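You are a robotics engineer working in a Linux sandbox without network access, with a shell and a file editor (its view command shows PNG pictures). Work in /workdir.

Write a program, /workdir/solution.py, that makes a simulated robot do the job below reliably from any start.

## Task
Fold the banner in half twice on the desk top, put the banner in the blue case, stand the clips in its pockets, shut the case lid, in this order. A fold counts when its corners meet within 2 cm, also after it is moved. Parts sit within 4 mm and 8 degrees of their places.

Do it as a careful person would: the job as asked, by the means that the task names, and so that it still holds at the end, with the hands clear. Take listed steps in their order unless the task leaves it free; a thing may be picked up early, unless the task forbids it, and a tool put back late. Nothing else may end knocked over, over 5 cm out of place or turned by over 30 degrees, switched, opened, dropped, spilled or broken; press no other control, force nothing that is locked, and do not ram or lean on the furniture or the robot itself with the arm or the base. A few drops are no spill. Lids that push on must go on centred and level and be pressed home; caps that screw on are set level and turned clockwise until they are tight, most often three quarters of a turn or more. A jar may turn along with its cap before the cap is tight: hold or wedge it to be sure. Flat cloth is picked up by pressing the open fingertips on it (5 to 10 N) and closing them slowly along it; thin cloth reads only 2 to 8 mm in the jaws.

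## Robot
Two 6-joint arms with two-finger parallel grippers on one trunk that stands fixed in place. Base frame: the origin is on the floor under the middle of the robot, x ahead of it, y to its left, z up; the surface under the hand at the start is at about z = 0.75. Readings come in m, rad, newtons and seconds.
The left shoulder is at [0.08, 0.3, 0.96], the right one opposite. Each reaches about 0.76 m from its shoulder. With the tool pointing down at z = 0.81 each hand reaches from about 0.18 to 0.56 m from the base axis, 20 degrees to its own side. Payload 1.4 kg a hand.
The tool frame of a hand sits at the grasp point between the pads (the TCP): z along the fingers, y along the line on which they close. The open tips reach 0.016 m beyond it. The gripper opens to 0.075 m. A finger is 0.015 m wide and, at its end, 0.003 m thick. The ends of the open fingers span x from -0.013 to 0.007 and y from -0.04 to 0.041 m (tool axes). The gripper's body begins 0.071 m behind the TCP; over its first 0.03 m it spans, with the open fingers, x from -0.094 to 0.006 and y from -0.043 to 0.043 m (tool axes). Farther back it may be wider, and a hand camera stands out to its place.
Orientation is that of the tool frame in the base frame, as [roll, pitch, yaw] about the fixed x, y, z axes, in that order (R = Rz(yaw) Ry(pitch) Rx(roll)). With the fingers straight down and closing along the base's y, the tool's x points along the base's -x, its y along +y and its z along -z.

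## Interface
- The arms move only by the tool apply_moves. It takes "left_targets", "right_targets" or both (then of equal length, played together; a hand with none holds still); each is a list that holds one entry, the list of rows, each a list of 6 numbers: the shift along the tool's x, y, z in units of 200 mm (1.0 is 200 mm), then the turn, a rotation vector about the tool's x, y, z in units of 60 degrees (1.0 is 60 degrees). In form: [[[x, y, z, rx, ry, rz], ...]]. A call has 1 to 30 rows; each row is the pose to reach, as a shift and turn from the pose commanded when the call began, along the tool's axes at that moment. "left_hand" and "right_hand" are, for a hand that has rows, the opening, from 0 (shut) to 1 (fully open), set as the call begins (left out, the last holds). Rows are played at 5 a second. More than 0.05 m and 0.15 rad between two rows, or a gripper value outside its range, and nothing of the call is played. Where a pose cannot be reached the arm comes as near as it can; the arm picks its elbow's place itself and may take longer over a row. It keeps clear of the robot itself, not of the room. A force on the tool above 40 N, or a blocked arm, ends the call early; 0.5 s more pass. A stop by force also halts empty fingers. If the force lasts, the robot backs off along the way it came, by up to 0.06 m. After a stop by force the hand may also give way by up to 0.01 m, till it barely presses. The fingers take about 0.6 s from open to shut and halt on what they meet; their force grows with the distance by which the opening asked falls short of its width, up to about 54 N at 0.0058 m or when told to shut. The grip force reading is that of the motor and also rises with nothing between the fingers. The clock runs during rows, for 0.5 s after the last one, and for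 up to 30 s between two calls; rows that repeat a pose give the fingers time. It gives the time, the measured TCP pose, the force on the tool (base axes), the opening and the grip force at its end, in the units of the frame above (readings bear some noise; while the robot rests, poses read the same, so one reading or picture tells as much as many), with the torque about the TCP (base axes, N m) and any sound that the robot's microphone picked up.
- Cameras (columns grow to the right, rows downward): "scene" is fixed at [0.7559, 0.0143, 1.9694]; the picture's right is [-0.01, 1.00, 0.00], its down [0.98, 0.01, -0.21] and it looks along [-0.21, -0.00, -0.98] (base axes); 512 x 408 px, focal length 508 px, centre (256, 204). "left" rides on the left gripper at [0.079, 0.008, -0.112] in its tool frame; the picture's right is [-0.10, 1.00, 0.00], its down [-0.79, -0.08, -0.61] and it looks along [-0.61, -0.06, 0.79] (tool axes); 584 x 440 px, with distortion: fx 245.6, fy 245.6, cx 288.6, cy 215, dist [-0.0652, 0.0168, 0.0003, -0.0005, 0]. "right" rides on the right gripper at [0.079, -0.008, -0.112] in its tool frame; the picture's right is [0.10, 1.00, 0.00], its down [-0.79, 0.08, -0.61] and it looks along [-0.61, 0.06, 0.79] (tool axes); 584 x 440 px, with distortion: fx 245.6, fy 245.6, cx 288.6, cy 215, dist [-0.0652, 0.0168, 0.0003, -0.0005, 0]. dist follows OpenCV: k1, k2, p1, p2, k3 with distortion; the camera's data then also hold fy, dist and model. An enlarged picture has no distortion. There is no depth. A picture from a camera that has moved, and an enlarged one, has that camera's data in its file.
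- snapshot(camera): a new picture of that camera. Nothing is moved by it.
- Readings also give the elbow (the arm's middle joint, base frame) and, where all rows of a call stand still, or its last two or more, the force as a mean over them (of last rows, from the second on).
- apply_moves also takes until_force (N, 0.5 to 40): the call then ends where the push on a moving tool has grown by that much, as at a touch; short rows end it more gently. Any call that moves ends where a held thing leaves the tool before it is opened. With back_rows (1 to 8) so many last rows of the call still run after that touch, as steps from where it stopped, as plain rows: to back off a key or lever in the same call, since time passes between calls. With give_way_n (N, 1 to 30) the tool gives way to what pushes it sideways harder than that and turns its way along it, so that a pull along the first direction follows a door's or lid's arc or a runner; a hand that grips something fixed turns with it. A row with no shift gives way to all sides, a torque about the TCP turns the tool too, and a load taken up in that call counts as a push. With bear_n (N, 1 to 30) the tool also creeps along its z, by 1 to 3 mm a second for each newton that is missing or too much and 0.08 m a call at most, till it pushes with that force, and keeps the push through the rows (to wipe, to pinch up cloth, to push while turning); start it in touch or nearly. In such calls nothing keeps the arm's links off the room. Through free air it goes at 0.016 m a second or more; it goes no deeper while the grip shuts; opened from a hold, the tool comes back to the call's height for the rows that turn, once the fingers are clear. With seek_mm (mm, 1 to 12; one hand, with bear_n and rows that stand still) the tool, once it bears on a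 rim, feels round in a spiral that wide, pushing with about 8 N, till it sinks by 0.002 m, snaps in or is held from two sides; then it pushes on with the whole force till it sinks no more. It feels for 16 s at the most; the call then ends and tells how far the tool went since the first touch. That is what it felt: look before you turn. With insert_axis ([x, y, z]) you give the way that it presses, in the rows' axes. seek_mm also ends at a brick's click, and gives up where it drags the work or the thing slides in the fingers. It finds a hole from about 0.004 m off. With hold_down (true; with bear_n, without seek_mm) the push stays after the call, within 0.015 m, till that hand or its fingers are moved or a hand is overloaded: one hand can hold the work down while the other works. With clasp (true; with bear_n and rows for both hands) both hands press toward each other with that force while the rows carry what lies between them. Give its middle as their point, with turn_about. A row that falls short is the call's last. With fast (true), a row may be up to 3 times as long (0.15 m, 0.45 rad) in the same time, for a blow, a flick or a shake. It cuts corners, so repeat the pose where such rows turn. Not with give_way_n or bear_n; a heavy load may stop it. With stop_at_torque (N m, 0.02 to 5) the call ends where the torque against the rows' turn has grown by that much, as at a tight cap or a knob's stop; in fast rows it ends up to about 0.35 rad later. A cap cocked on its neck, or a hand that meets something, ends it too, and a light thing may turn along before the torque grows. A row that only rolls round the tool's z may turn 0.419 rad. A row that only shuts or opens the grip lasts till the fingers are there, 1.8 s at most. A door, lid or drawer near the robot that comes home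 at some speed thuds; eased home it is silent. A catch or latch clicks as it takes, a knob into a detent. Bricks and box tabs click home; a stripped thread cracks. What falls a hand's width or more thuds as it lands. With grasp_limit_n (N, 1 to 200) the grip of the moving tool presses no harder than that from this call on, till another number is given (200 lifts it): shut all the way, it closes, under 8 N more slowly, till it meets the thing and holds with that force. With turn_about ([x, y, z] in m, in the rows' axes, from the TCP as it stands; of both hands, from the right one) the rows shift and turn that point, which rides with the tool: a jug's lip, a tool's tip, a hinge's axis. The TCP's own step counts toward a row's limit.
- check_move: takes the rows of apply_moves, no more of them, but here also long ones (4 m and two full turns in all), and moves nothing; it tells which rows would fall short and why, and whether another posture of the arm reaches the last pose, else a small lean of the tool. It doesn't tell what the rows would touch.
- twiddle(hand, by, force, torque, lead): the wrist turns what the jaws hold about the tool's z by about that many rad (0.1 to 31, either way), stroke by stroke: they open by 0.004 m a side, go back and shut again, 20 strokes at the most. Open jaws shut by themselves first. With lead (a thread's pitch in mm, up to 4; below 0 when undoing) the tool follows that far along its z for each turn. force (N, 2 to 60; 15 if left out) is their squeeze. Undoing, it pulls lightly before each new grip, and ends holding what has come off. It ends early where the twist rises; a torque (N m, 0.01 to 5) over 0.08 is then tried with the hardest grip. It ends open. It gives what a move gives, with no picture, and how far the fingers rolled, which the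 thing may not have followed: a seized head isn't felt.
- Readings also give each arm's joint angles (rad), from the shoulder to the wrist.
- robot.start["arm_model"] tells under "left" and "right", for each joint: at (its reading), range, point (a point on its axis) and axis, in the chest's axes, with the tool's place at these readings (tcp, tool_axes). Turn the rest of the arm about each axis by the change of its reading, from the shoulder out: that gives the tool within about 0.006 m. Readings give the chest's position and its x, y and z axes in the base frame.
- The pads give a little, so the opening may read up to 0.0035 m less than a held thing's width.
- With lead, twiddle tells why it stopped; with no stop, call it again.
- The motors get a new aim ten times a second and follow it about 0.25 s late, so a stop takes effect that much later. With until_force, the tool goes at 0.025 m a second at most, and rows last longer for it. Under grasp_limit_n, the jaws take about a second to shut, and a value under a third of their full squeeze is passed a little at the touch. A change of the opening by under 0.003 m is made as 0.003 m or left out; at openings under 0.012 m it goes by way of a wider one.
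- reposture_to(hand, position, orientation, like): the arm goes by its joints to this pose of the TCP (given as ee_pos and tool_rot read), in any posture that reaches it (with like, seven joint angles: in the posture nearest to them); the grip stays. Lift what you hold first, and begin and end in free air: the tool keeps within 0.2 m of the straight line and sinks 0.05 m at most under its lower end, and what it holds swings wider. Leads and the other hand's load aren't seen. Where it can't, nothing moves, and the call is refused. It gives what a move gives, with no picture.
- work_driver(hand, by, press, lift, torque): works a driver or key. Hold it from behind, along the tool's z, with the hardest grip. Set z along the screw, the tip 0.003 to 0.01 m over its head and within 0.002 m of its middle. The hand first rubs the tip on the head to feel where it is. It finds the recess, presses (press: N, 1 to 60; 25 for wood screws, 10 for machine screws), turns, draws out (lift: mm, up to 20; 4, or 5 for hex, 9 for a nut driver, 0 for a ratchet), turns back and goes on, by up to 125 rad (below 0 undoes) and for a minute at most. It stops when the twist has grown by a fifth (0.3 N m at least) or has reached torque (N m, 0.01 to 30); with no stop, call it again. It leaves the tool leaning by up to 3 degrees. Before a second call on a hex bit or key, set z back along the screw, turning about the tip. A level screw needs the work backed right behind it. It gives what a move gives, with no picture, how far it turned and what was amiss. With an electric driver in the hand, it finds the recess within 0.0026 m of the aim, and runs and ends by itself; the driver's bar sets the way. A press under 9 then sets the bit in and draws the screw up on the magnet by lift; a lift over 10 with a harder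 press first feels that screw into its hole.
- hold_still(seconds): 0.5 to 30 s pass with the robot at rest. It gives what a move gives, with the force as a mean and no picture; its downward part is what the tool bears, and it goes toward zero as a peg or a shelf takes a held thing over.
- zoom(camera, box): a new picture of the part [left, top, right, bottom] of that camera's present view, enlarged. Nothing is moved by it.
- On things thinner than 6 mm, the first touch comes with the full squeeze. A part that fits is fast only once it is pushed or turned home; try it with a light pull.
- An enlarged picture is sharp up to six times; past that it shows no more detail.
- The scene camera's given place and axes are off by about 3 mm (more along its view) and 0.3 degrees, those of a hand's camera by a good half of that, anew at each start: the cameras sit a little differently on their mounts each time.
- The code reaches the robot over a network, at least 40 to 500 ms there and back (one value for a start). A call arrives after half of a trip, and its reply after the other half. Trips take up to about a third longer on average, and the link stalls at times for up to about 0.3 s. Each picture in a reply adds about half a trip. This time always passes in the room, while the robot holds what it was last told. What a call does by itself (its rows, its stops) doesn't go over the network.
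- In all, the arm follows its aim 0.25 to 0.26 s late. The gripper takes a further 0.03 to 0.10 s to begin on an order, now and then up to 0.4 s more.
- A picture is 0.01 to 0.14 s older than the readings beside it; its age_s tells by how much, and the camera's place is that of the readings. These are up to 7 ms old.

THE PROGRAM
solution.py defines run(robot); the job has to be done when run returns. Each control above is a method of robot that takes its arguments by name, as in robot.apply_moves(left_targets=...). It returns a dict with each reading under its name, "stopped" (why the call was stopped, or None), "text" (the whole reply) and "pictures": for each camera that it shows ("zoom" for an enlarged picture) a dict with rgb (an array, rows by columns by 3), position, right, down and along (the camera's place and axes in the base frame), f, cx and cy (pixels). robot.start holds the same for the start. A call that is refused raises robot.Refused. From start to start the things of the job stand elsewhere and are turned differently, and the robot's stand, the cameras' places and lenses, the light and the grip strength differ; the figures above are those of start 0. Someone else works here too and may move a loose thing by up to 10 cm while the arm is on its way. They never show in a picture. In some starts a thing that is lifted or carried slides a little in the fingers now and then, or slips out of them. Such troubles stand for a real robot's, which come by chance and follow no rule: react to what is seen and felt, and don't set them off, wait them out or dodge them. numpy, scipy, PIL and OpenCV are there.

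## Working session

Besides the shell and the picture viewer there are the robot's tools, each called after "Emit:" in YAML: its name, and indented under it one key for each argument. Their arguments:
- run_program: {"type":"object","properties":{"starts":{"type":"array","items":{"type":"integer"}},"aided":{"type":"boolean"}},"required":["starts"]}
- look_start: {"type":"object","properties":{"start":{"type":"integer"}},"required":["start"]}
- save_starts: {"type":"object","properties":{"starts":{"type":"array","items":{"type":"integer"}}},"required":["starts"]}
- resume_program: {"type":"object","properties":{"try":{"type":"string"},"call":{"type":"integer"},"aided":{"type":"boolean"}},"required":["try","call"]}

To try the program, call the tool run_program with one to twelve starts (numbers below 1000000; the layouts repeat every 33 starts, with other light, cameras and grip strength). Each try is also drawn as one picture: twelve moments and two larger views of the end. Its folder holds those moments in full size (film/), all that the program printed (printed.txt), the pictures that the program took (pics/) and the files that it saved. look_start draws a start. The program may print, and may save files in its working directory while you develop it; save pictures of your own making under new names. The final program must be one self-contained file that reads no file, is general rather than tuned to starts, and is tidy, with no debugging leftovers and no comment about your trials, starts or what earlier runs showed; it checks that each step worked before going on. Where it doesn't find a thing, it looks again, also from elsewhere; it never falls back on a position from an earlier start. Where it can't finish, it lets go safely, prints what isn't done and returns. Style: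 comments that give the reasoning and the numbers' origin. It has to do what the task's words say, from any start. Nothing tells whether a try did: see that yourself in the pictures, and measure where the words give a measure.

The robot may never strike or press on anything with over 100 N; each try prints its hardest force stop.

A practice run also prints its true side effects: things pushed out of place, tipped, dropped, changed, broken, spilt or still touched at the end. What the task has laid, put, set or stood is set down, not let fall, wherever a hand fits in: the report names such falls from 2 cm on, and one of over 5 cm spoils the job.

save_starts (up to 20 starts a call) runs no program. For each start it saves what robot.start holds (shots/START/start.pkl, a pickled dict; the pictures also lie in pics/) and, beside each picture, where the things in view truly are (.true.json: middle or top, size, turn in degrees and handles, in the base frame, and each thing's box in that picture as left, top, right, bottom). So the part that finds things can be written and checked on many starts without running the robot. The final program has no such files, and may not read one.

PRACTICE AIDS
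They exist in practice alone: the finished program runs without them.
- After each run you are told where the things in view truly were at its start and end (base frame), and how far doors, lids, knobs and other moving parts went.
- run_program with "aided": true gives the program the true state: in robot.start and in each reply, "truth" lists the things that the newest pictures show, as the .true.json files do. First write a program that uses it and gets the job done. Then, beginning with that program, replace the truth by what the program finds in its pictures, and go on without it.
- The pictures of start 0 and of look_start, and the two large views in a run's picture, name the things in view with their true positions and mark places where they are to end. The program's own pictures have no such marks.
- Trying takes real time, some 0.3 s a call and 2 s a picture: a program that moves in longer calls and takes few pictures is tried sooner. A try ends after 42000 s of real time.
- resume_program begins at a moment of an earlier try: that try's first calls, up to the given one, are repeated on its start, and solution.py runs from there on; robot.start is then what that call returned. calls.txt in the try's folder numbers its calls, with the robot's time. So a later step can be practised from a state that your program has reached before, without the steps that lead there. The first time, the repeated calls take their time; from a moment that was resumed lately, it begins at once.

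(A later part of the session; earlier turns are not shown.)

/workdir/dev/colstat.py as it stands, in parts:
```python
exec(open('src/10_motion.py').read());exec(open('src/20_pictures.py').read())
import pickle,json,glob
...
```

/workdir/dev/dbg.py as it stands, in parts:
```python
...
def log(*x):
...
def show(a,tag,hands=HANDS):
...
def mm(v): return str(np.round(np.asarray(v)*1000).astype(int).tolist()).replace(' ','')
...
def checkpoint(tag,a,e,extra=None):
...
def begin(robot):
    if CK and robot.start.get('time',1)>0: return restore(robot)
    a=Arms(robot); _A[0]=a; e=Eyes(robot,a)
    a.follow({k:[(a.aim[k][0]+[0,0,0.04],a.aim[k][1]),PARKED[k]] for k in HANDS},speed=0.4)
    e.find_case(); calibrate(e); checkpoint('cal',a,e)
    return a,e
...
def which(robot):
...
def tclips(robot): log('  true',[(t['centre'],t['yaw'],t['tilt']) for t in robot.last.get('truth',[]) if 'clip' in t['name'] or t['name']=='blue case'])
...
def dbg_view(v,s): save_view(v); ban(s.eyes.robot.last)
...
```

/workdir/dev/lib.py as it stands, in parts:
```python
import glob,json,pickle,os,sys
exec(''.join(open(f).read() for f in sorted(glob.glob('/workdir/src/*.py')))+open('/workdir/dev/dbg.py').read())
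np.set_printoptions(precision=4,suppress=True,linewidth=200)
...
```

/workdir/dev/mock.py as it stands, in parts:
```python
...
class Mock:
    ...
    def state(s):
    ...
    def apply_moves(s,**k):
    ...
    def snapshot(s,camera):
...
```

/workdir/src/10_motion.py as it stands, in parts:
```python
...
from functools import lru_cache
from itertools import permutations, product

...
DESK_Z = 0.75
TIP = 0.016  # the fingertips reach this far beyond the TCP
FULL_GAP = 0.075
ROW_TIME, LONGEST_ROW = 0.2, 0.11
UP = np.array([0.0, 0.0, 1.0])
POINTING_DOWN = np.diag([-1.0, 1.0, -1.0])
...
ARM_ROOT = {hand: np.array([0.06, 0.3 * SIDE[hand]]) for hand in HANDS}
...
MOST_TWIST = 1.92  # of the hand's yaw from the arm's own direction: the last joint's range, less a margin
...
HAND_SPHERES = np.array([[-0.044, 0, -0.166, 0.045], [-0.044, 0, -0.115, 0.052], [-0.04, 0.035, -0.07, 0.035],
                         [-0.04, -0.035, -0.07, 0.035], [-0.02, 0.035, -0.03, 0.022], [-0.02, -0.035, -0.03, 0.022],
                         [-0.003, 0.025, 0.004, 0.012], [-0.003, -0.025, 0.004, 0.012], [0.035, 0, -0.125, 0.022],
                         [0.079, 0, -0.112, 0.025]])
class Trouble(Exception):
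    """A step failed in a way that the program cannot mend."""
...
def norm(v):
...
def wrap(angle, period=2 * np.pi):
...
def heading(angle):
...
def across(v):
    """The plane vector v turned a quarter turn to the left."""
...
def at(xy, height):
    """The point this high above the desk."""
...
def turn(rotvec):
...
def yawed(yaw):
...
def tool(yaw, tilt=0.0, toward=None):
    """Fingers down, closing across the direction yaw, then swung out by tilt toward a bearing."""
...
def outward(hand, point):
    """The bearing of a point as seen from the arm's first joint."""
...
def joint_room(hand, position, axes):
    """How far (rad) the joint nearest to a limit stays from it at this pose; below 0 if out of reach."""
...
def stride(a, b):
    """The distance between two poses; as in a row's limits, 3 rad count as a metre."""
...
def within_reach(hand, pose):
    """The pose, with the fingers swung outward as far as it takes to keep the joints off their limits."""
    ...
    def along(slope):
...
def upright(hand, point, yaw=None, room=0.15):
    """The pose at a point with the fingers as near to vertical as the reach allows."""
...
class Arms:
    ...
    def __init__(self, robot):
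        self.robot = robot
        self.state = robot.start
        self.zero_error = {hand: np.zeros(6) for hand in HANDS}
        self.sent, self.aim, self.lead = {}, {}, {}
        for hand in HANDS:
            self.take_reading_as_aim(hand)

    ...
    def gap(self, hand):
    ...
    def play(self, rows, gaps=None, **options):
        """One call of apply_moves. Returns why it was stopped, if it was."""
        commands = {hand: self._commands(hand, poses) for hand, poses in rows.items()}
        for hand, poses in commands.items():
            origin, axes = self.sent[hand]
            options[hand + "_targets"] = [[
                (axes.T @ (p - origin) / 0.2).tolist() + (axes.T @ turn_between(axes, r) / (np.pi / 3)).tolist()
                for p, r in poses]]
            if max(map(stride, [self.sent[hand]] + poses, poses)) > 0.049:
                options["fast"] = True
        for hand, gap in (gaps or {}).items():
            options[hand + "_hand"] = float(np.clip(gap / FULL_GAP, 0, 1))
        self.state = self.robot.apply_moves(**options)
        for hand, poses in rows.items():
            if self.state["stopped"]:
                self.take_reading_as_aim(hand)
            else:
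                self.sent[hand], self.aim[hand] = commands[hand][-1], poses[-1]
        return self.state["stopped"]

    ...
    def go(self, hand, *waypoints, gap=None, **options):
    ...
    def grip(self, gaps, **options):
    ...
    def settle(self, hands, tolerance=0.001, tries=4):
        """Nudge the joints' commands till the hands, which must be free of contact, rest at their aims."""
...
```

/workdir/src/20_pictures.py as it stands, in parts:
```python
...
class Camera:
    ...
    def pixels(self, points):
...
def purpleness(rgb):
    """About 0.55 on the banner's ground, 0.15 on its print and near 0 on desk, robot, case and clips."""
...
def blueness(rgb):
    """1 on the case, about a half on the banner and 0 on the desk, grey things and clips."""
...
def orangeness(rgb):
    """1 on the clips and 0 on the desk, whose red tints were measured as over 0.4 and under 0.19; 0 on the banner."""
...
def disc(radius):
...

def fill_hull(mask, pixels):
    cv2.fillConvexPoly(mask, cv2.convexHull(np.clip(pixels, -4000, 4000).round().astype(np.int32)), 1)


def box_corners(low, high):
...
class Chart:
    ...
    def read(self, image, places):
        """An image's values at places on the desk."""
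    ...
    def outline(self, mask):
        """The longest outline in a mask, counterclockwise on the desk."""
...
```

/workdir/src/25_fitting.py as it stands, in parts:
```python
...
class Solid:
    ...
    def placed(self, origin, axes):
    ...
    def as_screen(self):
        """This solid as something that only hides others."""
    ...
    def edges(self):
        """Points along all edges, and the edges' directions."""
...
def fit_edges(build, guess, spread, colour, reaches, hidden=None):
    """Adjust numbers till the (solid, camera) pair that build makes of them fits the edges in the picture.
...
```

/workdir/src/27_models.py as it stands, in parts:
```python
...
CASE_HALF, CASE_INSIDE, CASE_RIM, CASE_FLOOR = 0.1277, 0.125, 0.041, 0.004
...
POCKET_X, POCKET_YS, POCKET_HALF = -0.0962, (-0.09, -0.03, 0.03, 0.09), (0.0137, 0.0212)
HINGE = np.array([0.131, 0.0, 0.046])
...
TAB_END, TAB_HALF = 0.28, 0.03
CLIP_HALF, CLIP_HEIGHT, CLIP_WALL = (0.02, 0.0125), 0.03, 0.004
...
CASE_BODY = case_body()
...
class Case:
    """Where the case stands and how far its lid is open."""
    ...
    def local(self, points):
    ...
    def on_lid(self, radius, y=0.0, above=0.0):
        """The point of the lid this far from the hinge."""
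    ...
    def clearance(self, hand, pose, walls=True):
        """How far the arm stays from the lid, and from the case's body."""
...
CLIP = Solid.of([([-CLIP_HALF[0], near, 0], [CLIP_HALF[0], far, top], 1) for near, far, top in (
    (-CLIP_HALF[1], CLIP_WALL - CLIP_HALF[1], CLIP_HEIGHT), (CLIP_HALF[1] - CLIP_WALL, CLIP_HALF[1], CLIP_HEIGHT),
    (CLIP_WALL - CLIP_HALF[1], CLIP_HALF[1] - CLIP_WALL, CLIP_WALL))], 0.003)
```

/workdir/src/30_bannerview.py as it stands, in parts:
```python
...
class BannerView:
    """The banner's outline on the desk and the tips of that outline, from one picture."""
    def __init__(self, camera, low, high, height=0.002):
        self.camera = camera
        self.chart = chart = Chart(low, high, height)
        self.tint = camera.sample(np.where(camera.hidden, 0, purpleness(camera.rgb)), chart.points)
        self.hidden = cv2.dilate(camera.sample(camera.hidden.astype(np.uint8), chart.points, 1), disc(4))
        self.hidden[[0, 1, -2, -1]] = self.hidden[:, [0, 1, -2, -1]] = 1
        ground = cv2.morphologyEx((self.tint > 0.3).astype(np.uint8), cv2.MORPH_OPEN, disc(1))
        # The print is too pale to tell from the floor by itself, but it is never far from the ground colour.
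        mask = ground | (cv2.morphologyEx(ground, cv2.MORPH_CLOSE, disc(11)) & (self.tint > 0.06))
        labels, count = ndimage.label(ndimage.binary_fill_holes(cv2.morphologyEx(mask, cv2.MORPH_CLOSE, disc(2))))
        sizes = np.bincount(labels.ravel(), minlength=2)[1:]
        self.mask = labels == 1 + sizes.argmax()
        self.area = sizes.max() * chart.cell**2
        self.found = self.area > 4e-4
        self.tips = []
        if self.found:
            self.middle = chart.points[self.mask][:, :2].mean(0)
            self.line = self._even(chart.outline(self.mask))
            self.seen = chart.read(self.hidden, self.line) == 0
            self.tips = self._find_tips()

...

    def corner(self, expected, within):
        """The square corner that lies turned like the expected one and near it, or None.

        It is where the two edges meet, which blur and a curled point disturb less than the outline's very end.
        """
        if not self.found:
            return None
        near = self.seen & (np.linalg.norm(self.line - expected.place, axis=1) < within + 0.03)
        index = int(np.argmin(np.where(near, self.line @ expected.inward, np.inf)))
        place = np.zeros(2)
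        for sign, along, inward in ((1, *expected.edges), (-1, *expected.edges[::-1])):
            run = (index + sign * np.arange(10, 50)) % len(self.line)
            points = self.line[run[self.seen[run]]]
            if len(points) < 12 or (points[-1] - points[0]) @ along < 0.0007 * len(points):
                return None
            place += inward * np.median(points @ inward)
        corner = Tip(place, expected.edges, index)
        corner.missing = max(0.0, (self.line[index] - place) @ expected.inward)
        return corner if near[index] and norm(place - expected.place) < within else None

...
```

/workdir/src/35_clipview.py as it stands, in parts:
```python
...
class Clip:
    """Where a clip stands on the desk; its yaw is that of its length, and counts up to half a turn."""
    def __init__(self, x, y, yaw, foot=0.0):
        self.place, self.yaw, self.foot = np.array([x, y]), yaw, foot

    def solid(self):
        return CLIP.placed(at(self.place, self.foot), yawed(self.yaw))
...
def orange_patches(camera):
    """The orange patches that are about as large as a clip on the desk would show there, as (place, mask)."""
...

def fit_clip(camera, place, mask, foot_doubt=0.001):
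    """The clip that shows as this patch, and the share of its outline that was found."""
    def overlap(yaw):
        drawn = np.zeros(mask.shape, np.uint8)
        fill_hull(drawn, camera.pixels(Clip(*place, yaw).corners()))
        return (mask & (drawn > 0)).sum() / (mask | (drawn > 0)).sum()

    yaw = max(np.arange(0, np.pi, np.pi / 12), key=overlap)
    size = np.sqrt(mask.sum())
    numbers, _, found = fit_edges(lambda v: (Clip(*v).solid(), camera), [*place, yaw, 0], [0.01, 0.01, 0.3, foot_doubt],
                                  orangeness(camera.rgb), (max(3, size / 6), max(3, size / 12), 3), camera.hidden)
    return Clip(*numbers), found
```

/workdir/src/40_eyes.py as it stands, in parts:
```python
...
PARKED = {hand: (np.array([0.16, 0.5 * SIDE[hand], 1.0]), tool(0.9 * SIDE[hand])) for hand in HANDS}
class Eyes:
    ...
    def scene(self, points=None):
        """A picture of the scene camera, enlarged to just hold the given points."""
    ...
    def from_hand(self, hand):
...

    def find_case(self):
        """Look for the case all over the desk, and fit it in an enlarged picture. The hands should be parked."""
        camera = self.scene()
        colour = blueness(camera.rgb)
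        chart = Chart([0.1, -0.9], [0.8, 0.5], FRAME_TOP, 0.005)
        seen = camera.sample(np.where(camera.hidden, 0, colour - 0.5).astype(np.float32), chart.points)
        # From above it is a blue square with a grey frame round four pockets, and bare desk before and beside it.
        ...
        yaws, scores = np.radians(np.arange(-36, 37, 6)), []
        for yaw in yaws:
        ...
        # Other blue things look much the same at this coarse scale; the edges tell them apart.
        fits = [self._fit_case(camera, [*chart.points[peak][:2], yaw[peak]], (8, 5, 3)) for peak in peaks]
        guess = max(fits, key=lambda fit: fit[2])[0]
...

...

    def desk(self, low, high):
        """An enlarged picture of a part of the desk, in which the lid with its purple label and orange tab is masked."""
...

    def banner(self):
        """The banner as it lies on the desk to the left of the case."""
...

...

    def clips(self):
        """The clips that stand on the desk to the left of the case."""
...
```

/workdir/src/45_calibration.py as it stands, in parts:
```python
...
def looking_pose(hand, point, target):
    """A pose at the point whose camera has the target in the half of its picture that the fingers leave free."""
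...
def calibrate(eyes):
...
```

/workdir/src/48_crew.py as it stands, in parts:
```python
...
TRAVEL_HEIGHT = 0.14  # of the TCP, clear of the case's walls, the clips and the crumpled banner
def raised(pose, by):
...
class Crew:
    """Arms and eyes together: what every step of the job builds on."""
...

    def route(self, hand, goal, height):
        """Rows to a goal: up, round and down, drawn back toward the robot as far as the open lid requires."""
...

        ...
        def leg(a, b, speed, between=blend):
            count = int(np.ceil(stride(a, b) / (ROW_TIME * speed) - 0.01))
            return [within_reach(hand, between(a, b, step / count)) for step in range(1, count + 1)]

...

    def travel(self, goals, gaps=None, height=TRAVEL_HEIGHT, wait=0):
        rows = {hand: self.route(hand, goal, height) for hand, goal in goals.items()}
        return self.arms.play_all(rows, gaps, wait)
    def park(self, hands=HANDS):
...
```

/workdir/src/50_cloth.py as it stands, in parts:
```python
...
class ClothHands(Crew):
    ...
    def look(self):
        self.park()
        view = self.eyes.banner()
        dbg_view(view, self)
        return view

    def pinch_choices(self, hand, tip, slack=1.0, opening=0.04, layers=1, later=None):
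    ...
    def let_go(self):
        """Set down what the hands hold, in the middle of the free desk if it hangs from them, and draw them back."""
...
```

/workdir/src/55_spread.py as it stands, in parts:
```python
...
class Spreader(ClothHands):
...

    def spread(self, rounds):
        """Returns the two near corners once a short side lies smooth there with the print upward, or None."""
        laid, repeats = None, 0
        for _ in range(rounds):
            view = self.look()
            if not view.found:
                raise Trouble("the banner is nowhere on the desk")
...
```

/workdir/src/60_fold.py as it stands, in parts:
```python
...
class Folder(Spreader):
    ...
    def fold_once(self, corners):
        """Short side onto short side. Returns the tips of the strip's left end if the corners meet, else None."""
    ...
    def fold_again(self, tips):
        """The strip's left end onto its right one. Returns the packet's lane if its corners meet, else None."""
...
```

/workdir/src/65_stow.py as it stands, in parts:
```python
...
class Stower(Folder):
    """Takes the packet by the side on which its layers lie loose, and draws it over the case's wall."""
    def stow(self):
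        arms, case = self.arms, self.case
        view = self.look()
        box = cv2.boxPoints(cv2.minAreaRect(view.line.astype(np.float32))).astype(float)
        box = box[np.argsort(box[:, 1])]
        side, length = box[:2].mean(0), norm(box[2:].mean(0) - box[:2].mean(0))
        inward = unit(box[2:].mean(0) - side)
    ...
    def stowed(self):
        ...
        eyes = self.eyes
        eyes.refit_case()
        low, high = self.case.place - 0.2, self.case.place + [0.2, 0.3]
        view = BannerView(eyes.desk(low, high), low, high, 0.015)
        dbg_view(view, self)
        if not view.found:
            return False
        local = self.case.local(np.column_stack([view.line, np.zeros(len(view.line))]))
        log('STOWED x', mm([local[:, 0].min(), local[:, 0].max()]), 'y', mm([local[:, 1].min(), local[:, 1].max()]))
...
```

```bash
cd /workdir && python3 - <<'P'
p='src/10_motion.py'; s=open(p).read()
s=s.replace("        self.sent, self.aim, self.lead = {}, {}, {}\n","        self.sent, self.aim, self.lead = {}, {}, {}\n        self.clicks = 0\n")
s=s.replace("        self.state = self.robot.apply_moves(**options)\n","        self.state = self.robot.apply_moves(**options)\n        self.clicks += \"click\" in self.state[\"text\"]\n")
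open(p,'w').write(s)

p='src/35_clipview.py'; s=open(p).read()
s=s.replace('''        self.place, self.yaw, self.foot = np.array([x, y]), yaw, foot
''','''        self.place, self.yaw, self.foot = np.array([x, y]), yaw, foot
        self.match = 1.0  # the share of its outline that a picture bore out
''')
old=s[s.index("def fit_clip"):]
new='''def fit_clip(camera, place, mask, foot=0.0, foot_doubt=0.001):
    """The clip that shows as this patch."""
    def overlap(yaw):
        drawn = np.zeros(mask.shape, np.uint8)
        fill_hull(drawn, camera.pixels(Clip(*place, yaw).corners()))
        return (mask & (drawn > 0)).sum() / (mask | (drawn > 0)).sum()

    yaw = max(np.arange(0, np.pi, np.pi / 12), key=overlap)
    size = np.sqrt(mask.sum())
    numbers, _, match = fit_edges(lambda v: (Clip(*v).solid(), camera), [*place, yaw, foot], [0.01, 0.01, 0.3, foot_doubt],
                                  orangeness(camera.rgb), (max(3, size / 6), max(3, size / 12), 3), camera.hidden)
    clip = Clip(*numbers)
    clip.match = match
    return clip
'''
s=s.replace(old,new); open(p,'w').write(s)

p='src/40_eyes.py'; s=open(p).read()
s=s.replace('''    def find_case(self):
        """Look for the case all over the desk, and fit it in an enlarged picture. The hands should be parked."""
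        camera = self.scene()
''','''    def find_case(self, camera):
        """Look for the open case all over the desk, and fit it in an enlarged picture. Returns whether it was found."""
''')
old=s[s.index("        fits = [self._fit_case(camera, [*chart.points[peak]"):s.index("    def desk(self")]
new='''        fits = [self._fit_case(camera, Case(*chart.points[peak][:2], yaw[peak]), (8, 5, 3)) for peak in peaks]
        if not self.check_case(max(fits, key=lambda fit: fit[1])[0]):
            return False
        self.first_case = self.first_case or self.case
        return True

    def check_case(self, *guesses):
        """Fit the case, which is light and may have been pushed, in an enlarged picture. Returns whether it fits."""
        camera = self.scene(guesses[0].point(box_corners([-0.18, -0.17, 0], [0.2, 0.17, 0.1])))
        camera.hidden |= covered(camera.rgb)
        case, match = max((self._fit_case(camera, guess, (12, 6, 3)) for guess in guesses), key=lambda fit: fit[1])
        log('case', mm(case.place), np.degrees([case.yaw, case.lid]).round(1), round(match, 2))
        if match > 0.5:
            self.case = case
        return match > 0.5

    @staticmethod
    def _fit_case(camera, guess, reaches):
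        numbers, _, match = fit_edges(lambda v: (Case(*v).solid(), camera), [*guess.place, guess.yaw, guess.lid],
                                      [0.03, 0.03, 0.2, 0.05], blueness(camera.rgb), reaches, camera.hidden)
        return Case(*numbers), match

    def register(self, camera, pivot, spread, reaches):
        """How a camera has to be shifted and turned to see the case where it stands."""
        solid = self.case.solid()
        return fit_edges(lambda change: (solid, camera.moved(change, pivot)), np.zeros(6), spread,
                         blueness(camera.rgb), reaches, camera.hidden)

    def case_from(self, hand, camera):
        """The case's origin and axes as they are to a hand, from its picture; None if the case isn't made out."""
        point, camera = self.arms.pose(hand)[0], copy(camera)
        camera.hidden = camera.hidden | covered(camera.rgb)
        change, _, match = self.register(camera, point, [0.006] * 3 + [0.02] * 3, (14, 8, 4, 3))
        log('  case from hand', mm(change[:3]), np.degrees(change[3:]).round(1), round(match, 2))
        # The hand truly is elsewhere by that change, so to the hand the case seems off the other way.
        back = turn(-change[3:])
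        origin = point + back @ (at(self.case.place, 0) - point - change[:3])
        return (origin, back @ yawed(self.case.yaw)) if match > 0.45 else None

'''
s=s.replace(old,new)
old=s[s.index("    def banner(self):"):s.index("    def corner(self")]
new='''    def banner(self, camera=None):
        """The banner as it lies on the desk to the left of the case."""
        low, high = self.first_case.place + [-0.21, 0.1], self.first_case.place + [0.36, 0.84]
        return BannerView(camera or self.desk(low, high), low, high)

'''
s=s.replace(old,new)
old=s[s.index("    def clips(self):"):]
new='''    def clips(self, camera=None):
        """The clips on the desk to the left of the case."""
        low, high = self.first_case.place + [-0.2, 0.14], self.first_case.place + [0.42, 0.95]
        camera = camera or self.desk(low, high)
        clips = [fit_clip(camera, place, mask) for place, mask in orange_patches(camera) if ((low < place) & (place < high)).all()]
        log('clips', [(mm(c.place), round(np.degrees(c.yaw)), round(c.match, 2)) for c in clips])
        return [clip for clip in clips if clip.match > 0.25]

    def clips_at_case(self):
        """The clips in the case and before it."""
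        camera = self.desk(*np.sort(self.case.point([[-0.18, -0.16, 0], [0.1, 0.16, 0]])[:, :2], 0))
        clips = [fit_clip(camera, place, mask, CASE_FLOOR) for place, mask in orange_patches(camera)]
        log('clips at case', [(mm(self.case.local(at(c.place, 0))[:2] - [POCKET_X, 0]), round(np.degrees(c.yaw)), round(c.match, 2)) for c in clips])
        return [clip for clip in clips if abs(self.case.local(at(clip.place, 0))[1]) < 0.14]
'''
s=s.replace(old,new); open(p,'w').write(s)

p='src/20_pictures.py'; s=open(p).read()
s=s.replace('''def fill_hull(''','''def covered(rgb):
    """The pixels of banner and clips, and those next to them."""
    return cv2.dilate(((purpleness(rgb) > 0.3) | (orangeness(rgb) > 0.5)).astype(np.uint8), disc(3)) > 0


def fill_hull(''')
open(p,'w').write(s)

p='src/48_crew.py'; s=open(p).read()
s=s.replace("def route(self, hand, goal, height):","def route(self, hand, goal, height, pace):")
s=s.replace("count = int(np.ceil(stride(a, b) / (ROW_TIME * speed) - 0.01))","count = int(np.ceil(stride(a, b) / (ROW_TIME * min(speed, pace)) - 0.01))")
s=s.replace('''height=TRAVEL_HEIGHT, wait=0):
        rows = {hand: self.route(hand, goal, height) for''','''height=TRAVEL_HEIGHT, wait=0, pace=0.5):
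        rows = {hand: self.route(hand, goal, height, pace) for''')
s+='''
    def other_views(self):
        """Pictures of the desk from the hands, for what the scene camera doesn't show. They start and end parked."""
        for hand, ys in (("left", (0.55, 0.25)), ("right", (-0.4, -0.1))):
            for y in ys:
                self.arms.go(hand, looking_pose(hand, at([0.25, y], 0.28), at([0.48, y], 0)), speed=0.3, wait=1)
                camera = self.eyes.from_hand(hand)
                self.arms.go(hand, PARKED[hand], speed=0.3)
                yield camera

    def locate_case(self):
        """Find the case: where it was, else anywhere, else with the hands' cameras."""
        eyes = self.eyes
        if self.case and eyes.check_case(self.case):
            return
        if not (eyes.find_case(eyes.scene()) or any(map(eyes.find_case, self.other_views()))):
            raise Trouble("the open case is not to be seen")
'''
open(p,'w').write(s)

p='src/65_stow.py'; s=open(p).read()
s=s.replace("        eyes.refit_case()\n","        self.locate_case()\n")
s=s.replace("        arms, case = self.arms, self.case\n        view = self.look()\n","        view = self.look()\n        self.locate_case()\n        arms, case = self.arms, self.case\n")
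open(p,'w').write(s)
P
cat > src/70_clips.py <<'E'
# ---------------------------------------------------------------------------------------------
# The clips
# ---------------------------------------------------------------------------------------------

CLIP_GRIP_HEIGHT = 0.016  # of the fingertips over the clip's foot: they stay above the pockets' frame
CLIP_HOVER = 0.045  # from here the hand camera sees all of the clip past the fingers
CLIP_PACE = 0.25  # a clip that slips out at this speed is too slow to topple
# A pocket leaves 1.2 mm a side and the arm hits a place to about 2 mm, so the clip goes in leaning, one corner first.
POCKET_LEAN, POCKET_ENTRY = 0.14, 0.0035


class Hold:
    """A way for a hand to hold a clip: the hand's yaw and tilt, and the clip's yaw against the hand's."""

    def __init__(self, hand, yaw, tilt, twist, opening):
        self.hand, self.yaw, self.tilt, self.twist, self.opening = hand, yaw, tilt, twist, opening
        self.high = 0.0  # how much higher than planned the fingers took it

    def pose(self, place, yaw, rise=0.0):
        """The hand's pose when the held clip stands at a place. Tilted fingers reach a little past its middle."""
        axes = tool(yaw, self.tilt)
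        past, lower = (0.006 * self.tilt, 0.004) if self.tilt else (-0.003, 0.0)
        return at(place + past * heading(yaw), CLIP_GRIP_HEIGHT - lower + rise) - TIP * axes[:, 2], axes


class PocketView:
    """A pocket and the held clip as one picture shows both, so that the errors of arm and camera drop out.

    The seat is the shift of the clip's foot from the TCP and its turn, in the tool's axes.
    """

    def __init__(self, floor, axes, seat, hand_pose):
        self.floor, self.axes, self.seat = floor, axes, seat
        self.off = (hand_pose[0] + hand_pose[1] @ seat[:3] - floor) @ axes

    def pose(self, yaw, shift, height, lean=(0, 0)):
        """The hand's pose with the clip's foot this far from the pocket's floor, and its top leaning that way."""
        axes = self.axes @ turn(np.append(across(lean), 0)) @ tool(yaw) @ turn(-self.seat[3:])
        return self.floor + self.axes @ np.append(shift, height) - axes @ self.seat[:3], axes


class ClipHands(Crew):
    """Picks clips up, moves them about the desk and stands them in the pockets."""

    def __init__(self, arms, eyes):
        super().__init__(arms, eyes)
        self.others, self.outline = [], np.zeros((0, 2))  # the clips and the banner that a hand has to keep off

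    def survey(self, count):
        """The clips on the desk; if the scene camera shows fewer than so many, the hands' cameras look too."""
        self.park()
        clips = self.eyes.clips()
        for camera in self.other_views() if len(clips) < count else ():
            clips += [new for new in self.eyes.clips(camera)
                      if new.match > 0.6 and all(norm(new.place - clip.place) > 0.035 for clip in clips)]
            if len(clips) >= count:
                break
        return clips

    def room(self, hand, pose, opening):
        """How far fingers, gripper and camera stay from the case and from what lies on the desk, taken as 35 mm high."""
        fingers = [[x, side * (opening / 2 + 0.006), 0.008, 0.007] for side in (-1, 1) for x in (-0.008, 0.003)]
        spheres = np.vstack([fingers, HAND_SPHERES[[0, 1, 2, 3, 8, 9]]])
        middles = pose[0] + spheres[:, :3] @ pose[1].T
        things = np.vstack([self.outline] + [other.solid().edges()[0][:, :2] for other in self.others])
        level = np.linalg.norm(middles[:, None, :2] - things, axis=-1).min(1, initial=1)
        gaps = np.hypot(level, np.maximum(middles[:, 2] - DESK_Z - 0.035, 0)) - spheres[:, 3]
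        return min(gaps.min(), self.case.clearance(hand, pose))

    def hold_for(self, hand, clip, then=None):
        """The best way to take a clip, with which the hand can also stand it at the place then; None if there is none.

        The right hand takes it as the pockets need it: upright and across its width.
        """
        out, best, least = outward(hand, clip.place), None, np.inf
        ways = product(range(4), (0, -0.25, 0.25, -0.5, 0.5), np.arange(0, 0.91, 0.1))
        for quarter, off, tilt in ways if hand == "left" else product((0, 2), [0], [0]):
            yaw = out + wrap(clip.yaw + quarter * np.pi / 2 + off - out)
            cost = 1.2 * (quarter % 2) + 4 * abs(off) + 2 * tilt + 0.3 * abs(yaw - out)
            if cost > least or abs(yaw - out) > MOST_TWIST:
                continue
            width = 2 * (CLIP_HALF[0] * abs(np.sin(yaw - clip.yaw)) + CLIP_HALF[1] * abs(np.cos(yaw - clip.yaw)))
            hold = Hold(hand, yaw, tilt, quarter * np.pi / 2, width + (0.01 if clip.foot > 0 else 0.018))
            poses = [hold.pose(clip.place, yaw)] + ([] if then is None else [hold.pose(then, outward(hand, then))])
            if min(joint_room(hand, *pose) for pose in poses) > 0.05:
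                cost += 200 * max(0.0, 0.008 - self.room(hand, poses[0], hold.opening))
                if cost < least:
                    best, least = hold, cost
        return best

    def sight(self, hand, clip):
        """The clip nearest to an expected one as the hand's camera shows it, or None."""
        camera = self.eyes.from_hand(hand)
        patches = [patch for patch in orange_patches(camera) if norm(patch[0] - clip.place) < 0.15]
        if not patches:
            return None
        seen = fit_clip(camera, *min(patches, key=lambda patch: norm(patch[0] - clip.place)), clip.foot, 0.005)
        log('sight', hand[0], mm(seen.place - clip.place), round(np.degrees(seen.yaw)), 'foot', mm(seen.foot), round(seen.match, 2))
        return seen if seen.match > 0.45 else None

    def pick(self, hand, clip, then=None):
        """Returns the hold, or None if the clip wasn't got. It may have been moved meanwhile, so the hand looks first."""
        arms = self.arms
        for _ in range(3):
            self.others = [other for other in self.others if norm(other.place - clip.place) > 0.022]
            hold = self.hold_for(hand, clip, then)
            if hold is None:
                return None
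            self.travel({hand: within_reach(hand, hold.pose(clip.place, hold.yaw, CLIP_HOVER))}, {hand: hold.opening}, wait=1)
            seen = self.sight(hand, clip)
            if seen is None:
                return None
            turned = wrap(seen.yaw - clip.yaw, np.pi)
            if norm(seen.place - clip.place) < 0.02 and abs(turned) < 0.25:
                break
            clip = Clip(*seen.place, seen.yaw, clip.foot)
        else:
            return None
        hold.yaw += turned
        arms.go(hand, within_reach(hand, hold.pose(seen.place, hold.yaw, seen.foot + 0.025)), speed=0.1, wait=1)
        lag = (arms.aim[hand][0] - arms.pose(hand)[0])[:2]
        arms.go(hand, hold.pose(seen.place + lag, hold.yaw, seen.foot), speed=0.06)
        log('pick', hand[0], mm(seen.place), 'yaw', round(np.degrees(hold.yaw)), 'tilt', round(hold.tilt, 1), 'twist', round(hold.twist, 1), 'off', mm(arms.pose(hand)[0] - hold.pose(seen.place, hold.yaw, seen.foot)[0]))
        arms.grip({hand: 0.0}, grasp_limit_n=30)
        hold.high = arms.pose(hand)[0][2] - hold.pose(seen.place, hold.yaw, seen.foot)[0][2]
        log('gap', arms.gap(hand))
        if self.has_clip(hand):
            return hold
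        arms.grip({hand: hold.opening})
        return None

    def has_clip(self, hand):
        return 0.019 < self.arms.gap(hand) < 0.05

    def put(self, hold, place, yaw):
        """Stand the held clip on the desk, with the hand at the given yaw. Returns whether it came along."""
        arms, hand = self.arms, hold.hand
        if self.travel({hand: within_reach(hand, hold.pose(place, yaw, 0.02))}, height=0.09, pace=CLIP_PACE):
            arms.grip({hand: 0.0})
        if not self.has_clip(hand):
            return False
        # Aiming a little into the desk, the soft arm makes sure that the clip stands before the fingers open.
        arms.go(hand, within_reach(hand, hold.pose(place, yaw, 0.012)), hold.pose(place, yaw, hold.high - 0.005), speed=[0.15, 0.05])
        log('put', hand[0], mm(place), 'off', mm(arms.pose(hand)[0] - hold.pose(place, yaw, hold.high)[0]), arms.state[hand + '_force'])
        arms.grip({hand: hold.opening})
        arms.go(hand, within_reach(hand, hold.pose(place, yaw, 0.04)), speed=0.12)
        return True

    def clear_lane(self):
        """Move the clips that stand where the banner has to be spread into a row at the desk top's left end."""
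        side, moved = self.eyes.first_case.place[1], False
        for _ in range(8):
            clips = self.survey(len(POCKET_YS))
            self.outline = self.eyes.banner().line[::5]
            inside = [clip for clip in clips if clip.place[1] < side + 0.72
                      and (clip.place[0] < self.edge + 0.4 or np.linalg.norm(self.outline - clip.place, axis=1).min(initial=1) < 0.05)]
            if not inside:
                break
            clip = max(inside, key=lambda clip: clip.place[1] - clip.place[0])
            self.others = [other for other in clips if other is not clip]
            spots = [np.array([self.edge + x, side + y]) for y in (0.785, 0.86) for x in np.arange(0.045, 0.34, 0.01)]
            spot = next(spot for spot in spots if all(norm(spot - other.place) > 0.068 for other in self.others))
            hold = self.pick("left", clip, spot)
            if hold:
                self.put(hold, spot, outward("left", spot))
            moved = True
        self.outline = self.outline[:0]
        return moved

    def set_out(self, hold):
        """Stand the held clip where the right hand can take it upright. Returns it, or None if it was lost."""
        best, least = None, np.inf
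        for x, y in product(np.arange(0.05, 0.3, 0.02), np.arange(0.21, 0.6, 0.02)):
            place = np.array([self.edge + x, self.case.place[1] + y])
            cost = max(norm(place - ARM_ROOT["right"]) - 0.42, 0) * 20 + norm(place - ARM_ROOT[hold.hand])
            if cost < least and all(norm(place - other.place) > 0.085 for other in self.others):
                # Its length is to point toward the right arm, as far as the hand's yaw allows.
                out = outward(hold.hand, place)
                yaw = out + np.clip(wrap(outward("right", place) + hold.twist - out, np.pi), hold.tilt - 1.3, 1.3 - hold.tilt)
                pose = hold.pose(place, yaw)
                if joint_room(hold.hand, *pose) > 0.1 and self.room(hold.hand, pose, hold.opening) > 0.01:
                    best, least = (place, yaw), cost
        return Clip(*best[0], best[1] - hold.twist) if self.put(hold, *best) else None

    def view_pocket(self, pocket, seat):
        """What the right hand's camera shows of a pocket and the held clip, or None."""
        camera, (point, axes) = self.eyes.from_hand("right"), self.arms.pose("right")
        case = self.eyes.case_from("right", camera)
        if case is None:
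            return None
        screen = CASE_BODY.placed(*case).as_screen()
        seat, _, match = fit_edges(lambda v: (CLIP.placed(point + axes @ v[:3], axes @ turn(v[3:]) @ POINTING_DOWN) + screen, camera),
                                   seat, [0.003, 0.002, 0.002, 0.01, 0.04, 0.01], orangeness(camera.rgb), (14, 7, 4, 3), camera.hidden)
        view = PocketView(case[0] + case[1] @ [POCKET_X, pocket, CASE_FLOOR], case[1], seat, (point, axes))
        log('  seat', (seat[:3] * 1000).round(1), np.degrees(seat[3:]).round(1), round(match, 2), 'off', (view.off * 1000).round(1))
        dbg_pocket(self, pocket)
        return view if match > 0.35 else None

    def insert(self, hold, pocket, yaw):
        """Stand the clip that the right hand holds in a pocket; yaw is the hand's against the case. Returns whether it is in."""
        arms = self.arms
        seat = np.array([-0.003, 0, TIP + CLIP_GRIP_HEIGHT + hold.high, 0, 0, 0])
        above = self.case.point([POCKET_X, pocket, seat[2] + CASE_RIM + 0.012]), tool(self.case.yaw + yaw)
        if self.travel({"right": above}, height=0.095, wait=1, pace=CLIP_PACE):
            return False
        view = self.view_pocket(pocket, seat)
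        # Leaning away from the case's near wall and toward its middle keeps the fingers off the walls.
        way = np.array([1.0, -np.sign(pocket)])
        lean, entry = POCKET_LEAN * way, -POCKET_ENTRY * way
        for attempt in range(4):
            if view is None:
                return False
            if attempt:
                arms.go("right", view.pose(yaw, view.off[:2], 0.028), speed=0.06)
            arms.go("right", view.pose(yaw, entry * [0, 1], 0.03, lean), view.pose(yaw, entry, 0.02, lean), speed=0.05, wait=1)
            view = self.view_pocket(pocket, view.seat)
            if view is None:
                return False
            lag = (arms.aim["right"][0] - arms.pose("right")[0])[:2]
            # The low corner dips in; sliding on, it meets the pocket's two walls, and the clip's far edges clear the frame.
            steps = [(entry, 0.012, lean), (entry, 0.003, lean), (entry * [-1.3, 1], 0.001, lean), (entry * [-0.9, -1.3], -0.001, lean),
                     (entry * -0.4, -0.005, 0.3 * lean), (0 * entry, -0.007, 0 * lean)]
            for step in dbg_steps(self, pocket, steps):
                arms.go("right", *[view.pose(yaw, shift + lag, *rest) for shift, *rest in step], speed=0.02)
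            view = self.view_pocket(pocket, view.seat)
            if view and view.off[2] < 0.0035:
                arms.go("right", view.pose(yaw, view.off[:2], 0), speed=0.03)
                arms.grip({"right": 0.031})
                arms.go("right", raised(arms.aim["right"], 0.05), speed=0.08)
                return True
        return False

    def stands_in(self, clip, pocket):
        off = self.case.local(at(clip.place, 0))[:2] - [POCKET_X, pocket]
        return np.abs(off).max() < 0.0035 and abs(wrap(clip.yaw - self.case.yaw - np.pi / 2, np.pi)) < 0.12 and clip.match > 0.6

    def stand_clips(self):
        """Each clip goes from the left hand over the desk to the right one, which alone reaches all pockets."""
        for _ in range(12):
            self.park()
            self.locate_case()
            inside = self.eyes.clips_at_case()
            # The hand faces the way that its wrist turns most easily, and has the filled pockets behind it.
            side = 1 if outward("right", self.case.point([POCKET_X, 0, 0])) > self.case.yaw else -1
            empty = [pocket for pocket in POCKET_YS[::side] if not any(self.stands_in(clip, pocket) for clip in inside)]
            if not empty:
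                return
            astray = [clip for clip in inside if not any(self.stands_in(clip, pocket) for pocket in POCKET_YS)]
            self.others = astray or self.survey(len(empty))
            if not self.others:
                raise Trouble("a clip is not to be seen")
            clip = min(self.others, key=lambda clip: norm(clip.place - ARM_ROOT["right"]))
            if not astray and norm(clip.place - ARM_ROOT["right"]) > 0.46:
                hold = self.pick("left", min(self.others, key=lambda clip: norm(clip.place - ARM_ROOT["left"])))
                clip = hold and self.set_out(hold)
                self.park()
            hold = clip and self.pick("right", clip)
            if hold and not self.insert(hold, empty[0], side * np.pi / 2) and self.has_clip("right"):
                self.set_out(hold)
        raise Trouble("not all clips would go into the pockets")
E
cat > src/80_lid.py <<'E'
# ---------------------------------------------------------------------------------------------
# The lid
# ---------------------------------------------------------------------------------------------

TAB_GRIP = 0.273  # from the hinge; the fingertips, 12 mm past this, then miss the lid's edge as the tab swings round
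MOST_PRESS = 36  # newtons, just under the arm's own force stop


class LidHand(Crew):
    """Takes the tab by its sides, so that it can pivot between the pads, and eases the lid down."""

    def on_tab(self, angle, shift, back=0.0):
        """The right hand's pose with the ends of its pads on the tab, drawn back along the fingers by so much."""
        tab = Case(*self.case.place, self.case.yaw, angle).on_lid(TAB_GRIP) + shift
        for tilt in np.arange(0.7 * min(angle, 1.0), 1.5, 0.02):
            axes = tool(self.case.yaw, tilt)
            point = tab - axes @ [-0.003, 0, 0.004]
            if joint_room("right", point, axes) > 0.12:
                break
        return point - back * axes[:, 2], axes

    def lower(self):
        arms, case = self.arms, self.case
        self.travel({"right": self.on_tab(case.lid, 0, 0.07)}, {"right": FULL_GAP}, wait=1)
        seen, tab = self.eyes.case_from("right", self.eyes.from_hand("right")), case.on_lid(TAB_GRIP)
        shift = seen[0] + seen[1] @ case.local(tab) - tab if seen else np.zeros(3)
        arms.go("right", self.on_tab(case.lid, shift), speed=0.08, wait=1)
        arms.settle(["right"], 0.002, 2)
        dbg_lid(self, 'at tab', shift)
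        arms.grip({"right": 0.0}, grasp_limit_n=25)
        if arms.gap("right") > TAB_HALF:
            path = [self.on_tab(share * case.lid + 0.04, share * shift) for share in np.linspace(1, 0, 19)[1:]]
            arms.go("right", *path, speed=[0.13] * 16 + [0.08] * 2)
        dbg_lid(self, 'down', shift)
        arms.grip({"right": FULL_GAP})
        point, axes = arms.aim["right"]
        arms.go("right", within_reach("right", (point - 0.05 * axes[:, 2], axes)), speed=0.12)

    def press(self):
        """Press the lid home, within the case's outline so that the case doesn't tip. Returns whether the catch clicked."""
        arms, clicks = self.arms, self.arms.clicks
        spot, axes = self.case.point([0.013 - CASE_HALF, 0, HINGE[2] + 0.002 + TIP]), tool(self.case.yaw)
        self.travel({"right": (spot + UP * 0.04, axes)}, {"right": 0.0}, wait=2)
        for depth in np.arange(0, 0.1, 0.008):
            stopped = arms.go("right", (spot - UP * depth, axes), speed=0.03)
            log('lid press', mm(depth), mm(arms.pose("right")[0] - spot), arms.state['right_force'], arms.clicks)
            if stopped or arms.clicks > clicks or arms.state["right_force"][2] > MOST_PRESS - 5:
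                break
        arms.go("right", (spot + UP * 0.05, axes), speed=0.1)
        return arms.clicks > clicks

    def look_at_lid(self):
        self.park()
        guesses = [Case(*self.case.place, self.case.yaw, np.radians(angle)) for angle in (0, 75, 90, 105)]
        if not (self.eyes.check_case(*guesses) or self.eyes.check_case(*guesses)):
            self.locate_case()

    def shut_lid(self):
        for _ in range(4):
            clicks = self.arms.clicks
            if self.case.lid > 0.5:
                self.lower()
                self.look_at_lid()
            if self.case.lid < 0.5:
                clicked = self.arms.clicks > clicks or self.press()
                self.look_at_lid()
                if clicked or abs(self.case.lid) < 0.02:
                    return
        raise Trouble("the lid would not shut")
E
python3 - <<'P'
p='/workdir/src/30_bannerview.py'; s=open(p).read()
s=s.replace("        self.tips = []\n        if self.found:","        self.tips, self.line = [], np.zeros((0, 2))\n        if self.found:")
open(p,'w').write(s)
p='/workdir/src/55_spread.py'; s=open(p).read()
s=s.replace('''    def spread(self, rounds):
        """Returns the two near corners once a short side lies smooth there with the print upward, or None."""
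        laid, repeats = None, 0
        for _ in range(rounds):
            view = self.look()
''','''    def spread(self, rounds, make_room):
        """Returns the two near corners once a short side lies smooth there with the print upward, or None."""
        laid, repeats = None, 0
        for _ in range(rounds):
            if laid is None:
                make_room()
            view = self.look()
''')
open(p,'w').write(s)
p='/workdir/src/50_cloth.py'; s=open(p).read()
s=s.replace('''        view = self.eyes.banner()
        dbg_view(view, self)
        return view
''','''        views = map(self.eyes.banner, chain([None], self.other_views()))
        view = next((view for view in views if view.found), None)
        if view is None:
            raise Trouble("the banner is not to be seen on the desk")
        dbg_view(view, self)
        return view
''')
open(p,'w').write(s)
p='/workdir/src/55_spread.py'; s=open(p).read()
s=s.replace('''            if not view.found:
                raise Trouble("the banner is nowhere on the desk")
''','')
open(p,'w').write(s)
p='/workdir/src/10_motion.py'; s=open(p).read()
s=s.replace("from itertools import permutations, product","from itertools import chain, product")
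open(p,'w').write(s)
p='/workdir/dev/dbg.py'; s=open(p).read()
s=s.replace("e.find_case(); calibrate(e)","Crew(a,e).locate_case(); calibrate(e)")
s+='''def dbg_pocket(s,pocket):
    T=s.eyes.robot.last.get('truth',[]); c=[t for t in T if t['name']=='blue case']
    cl=[t for t in T if 'clip' in t['name']]
    if cl:
        q=s.arms.pose('right')[0]; t=min(cl,key=lambda t:norm(np.array(t['centre'])-q))
        o=np.array(c[0]['centre'][:2]) if c else s.case.place
        log('    true',mm(np.array(t['centre'])-[o[0]+POCKET_X,o[1]+pocket,.769]),t['yaw'],t['tilt'],c and (c[0]['centre'][:2],c[0]['yaw']),'F',s.arms.state['right_force'])
def dbg_steps(s,pocket,steps):
    if not getattr(s,'stepwise',False): yield steps; return
    for part in (steps[:2],steps[2:3],steps[3:4],steps[4:]):
        yield part
        if part[-1] is not steps[-1]: s.eyes.robot.snapshot(camera='right'); dbg_pocket(s,pocket)
def dbg_lid(s,tag,shift):
    s.eyes.robot.snapshot(camera='right'); a=s.arms
    log('lid',tag,'shift',mm(shift),'err',mm(a.pose('right')[0]-a.aim['right'][0]),'gap',a.gap('right'),a.state['right_force'],[(t['name'],t.get('now'),t.get('centre')) for t in s.eyes.robot.last.get('truth',[]) if t['name'] in('case lid','blue case')])
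'''
open(p,'w').write(s)
P
grep -n "chain" src/*.py | head
cat > dev/e14.py <<'E'
def main(robot):
    n=which(robot); a,e=begin(robot)
    clips,cloth,lid=ClipHands(a,e),Stower(a,e),LidHand(a,e)
    cloth.variant=n%2; clips.stepwise=n%3==0
    ok=False
    for attempt in range(2):
        corners=cloth.spread(6-2*attempt,clips.clear_lane)
        if not corners: break
        checkpoint('flat',a,e,corners)
        tips=cloth.fold_once(corners)
        if tips and cloth.fold_again(tips):
            ok=cloth.stow(); log('STOW RESULT',ok); break
        if a.state['time']>330: break
    cloth.let_go()
    if ok or n%2==0:
        checkpoint('clips',a,e)
        if not ok: clips.outline=e.banner().line[::5]
        clips.stand_clips(); tclips(robot); checkpoint('lid',a,e)
        lid.shut_lid(); log('DONE')
E
dev/b.sh e14
```

```text
src/10_motion.py:3:from itertools import chain, product
src/40_eyes.py:54:            chain = [np.append(ARM_ROOT[hand], SHOULDER_Z), np.array(self.arms.state[hand + "_elbow"]),
src/40_eyes.py:56:            for start, end, girth in zip(chain, chain[1:], (0.04, 0.04, 0.05)):
src/50_cloth.py:72:        views = map(self.eyes.banner, chain([None], self.other_views()))
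built
```

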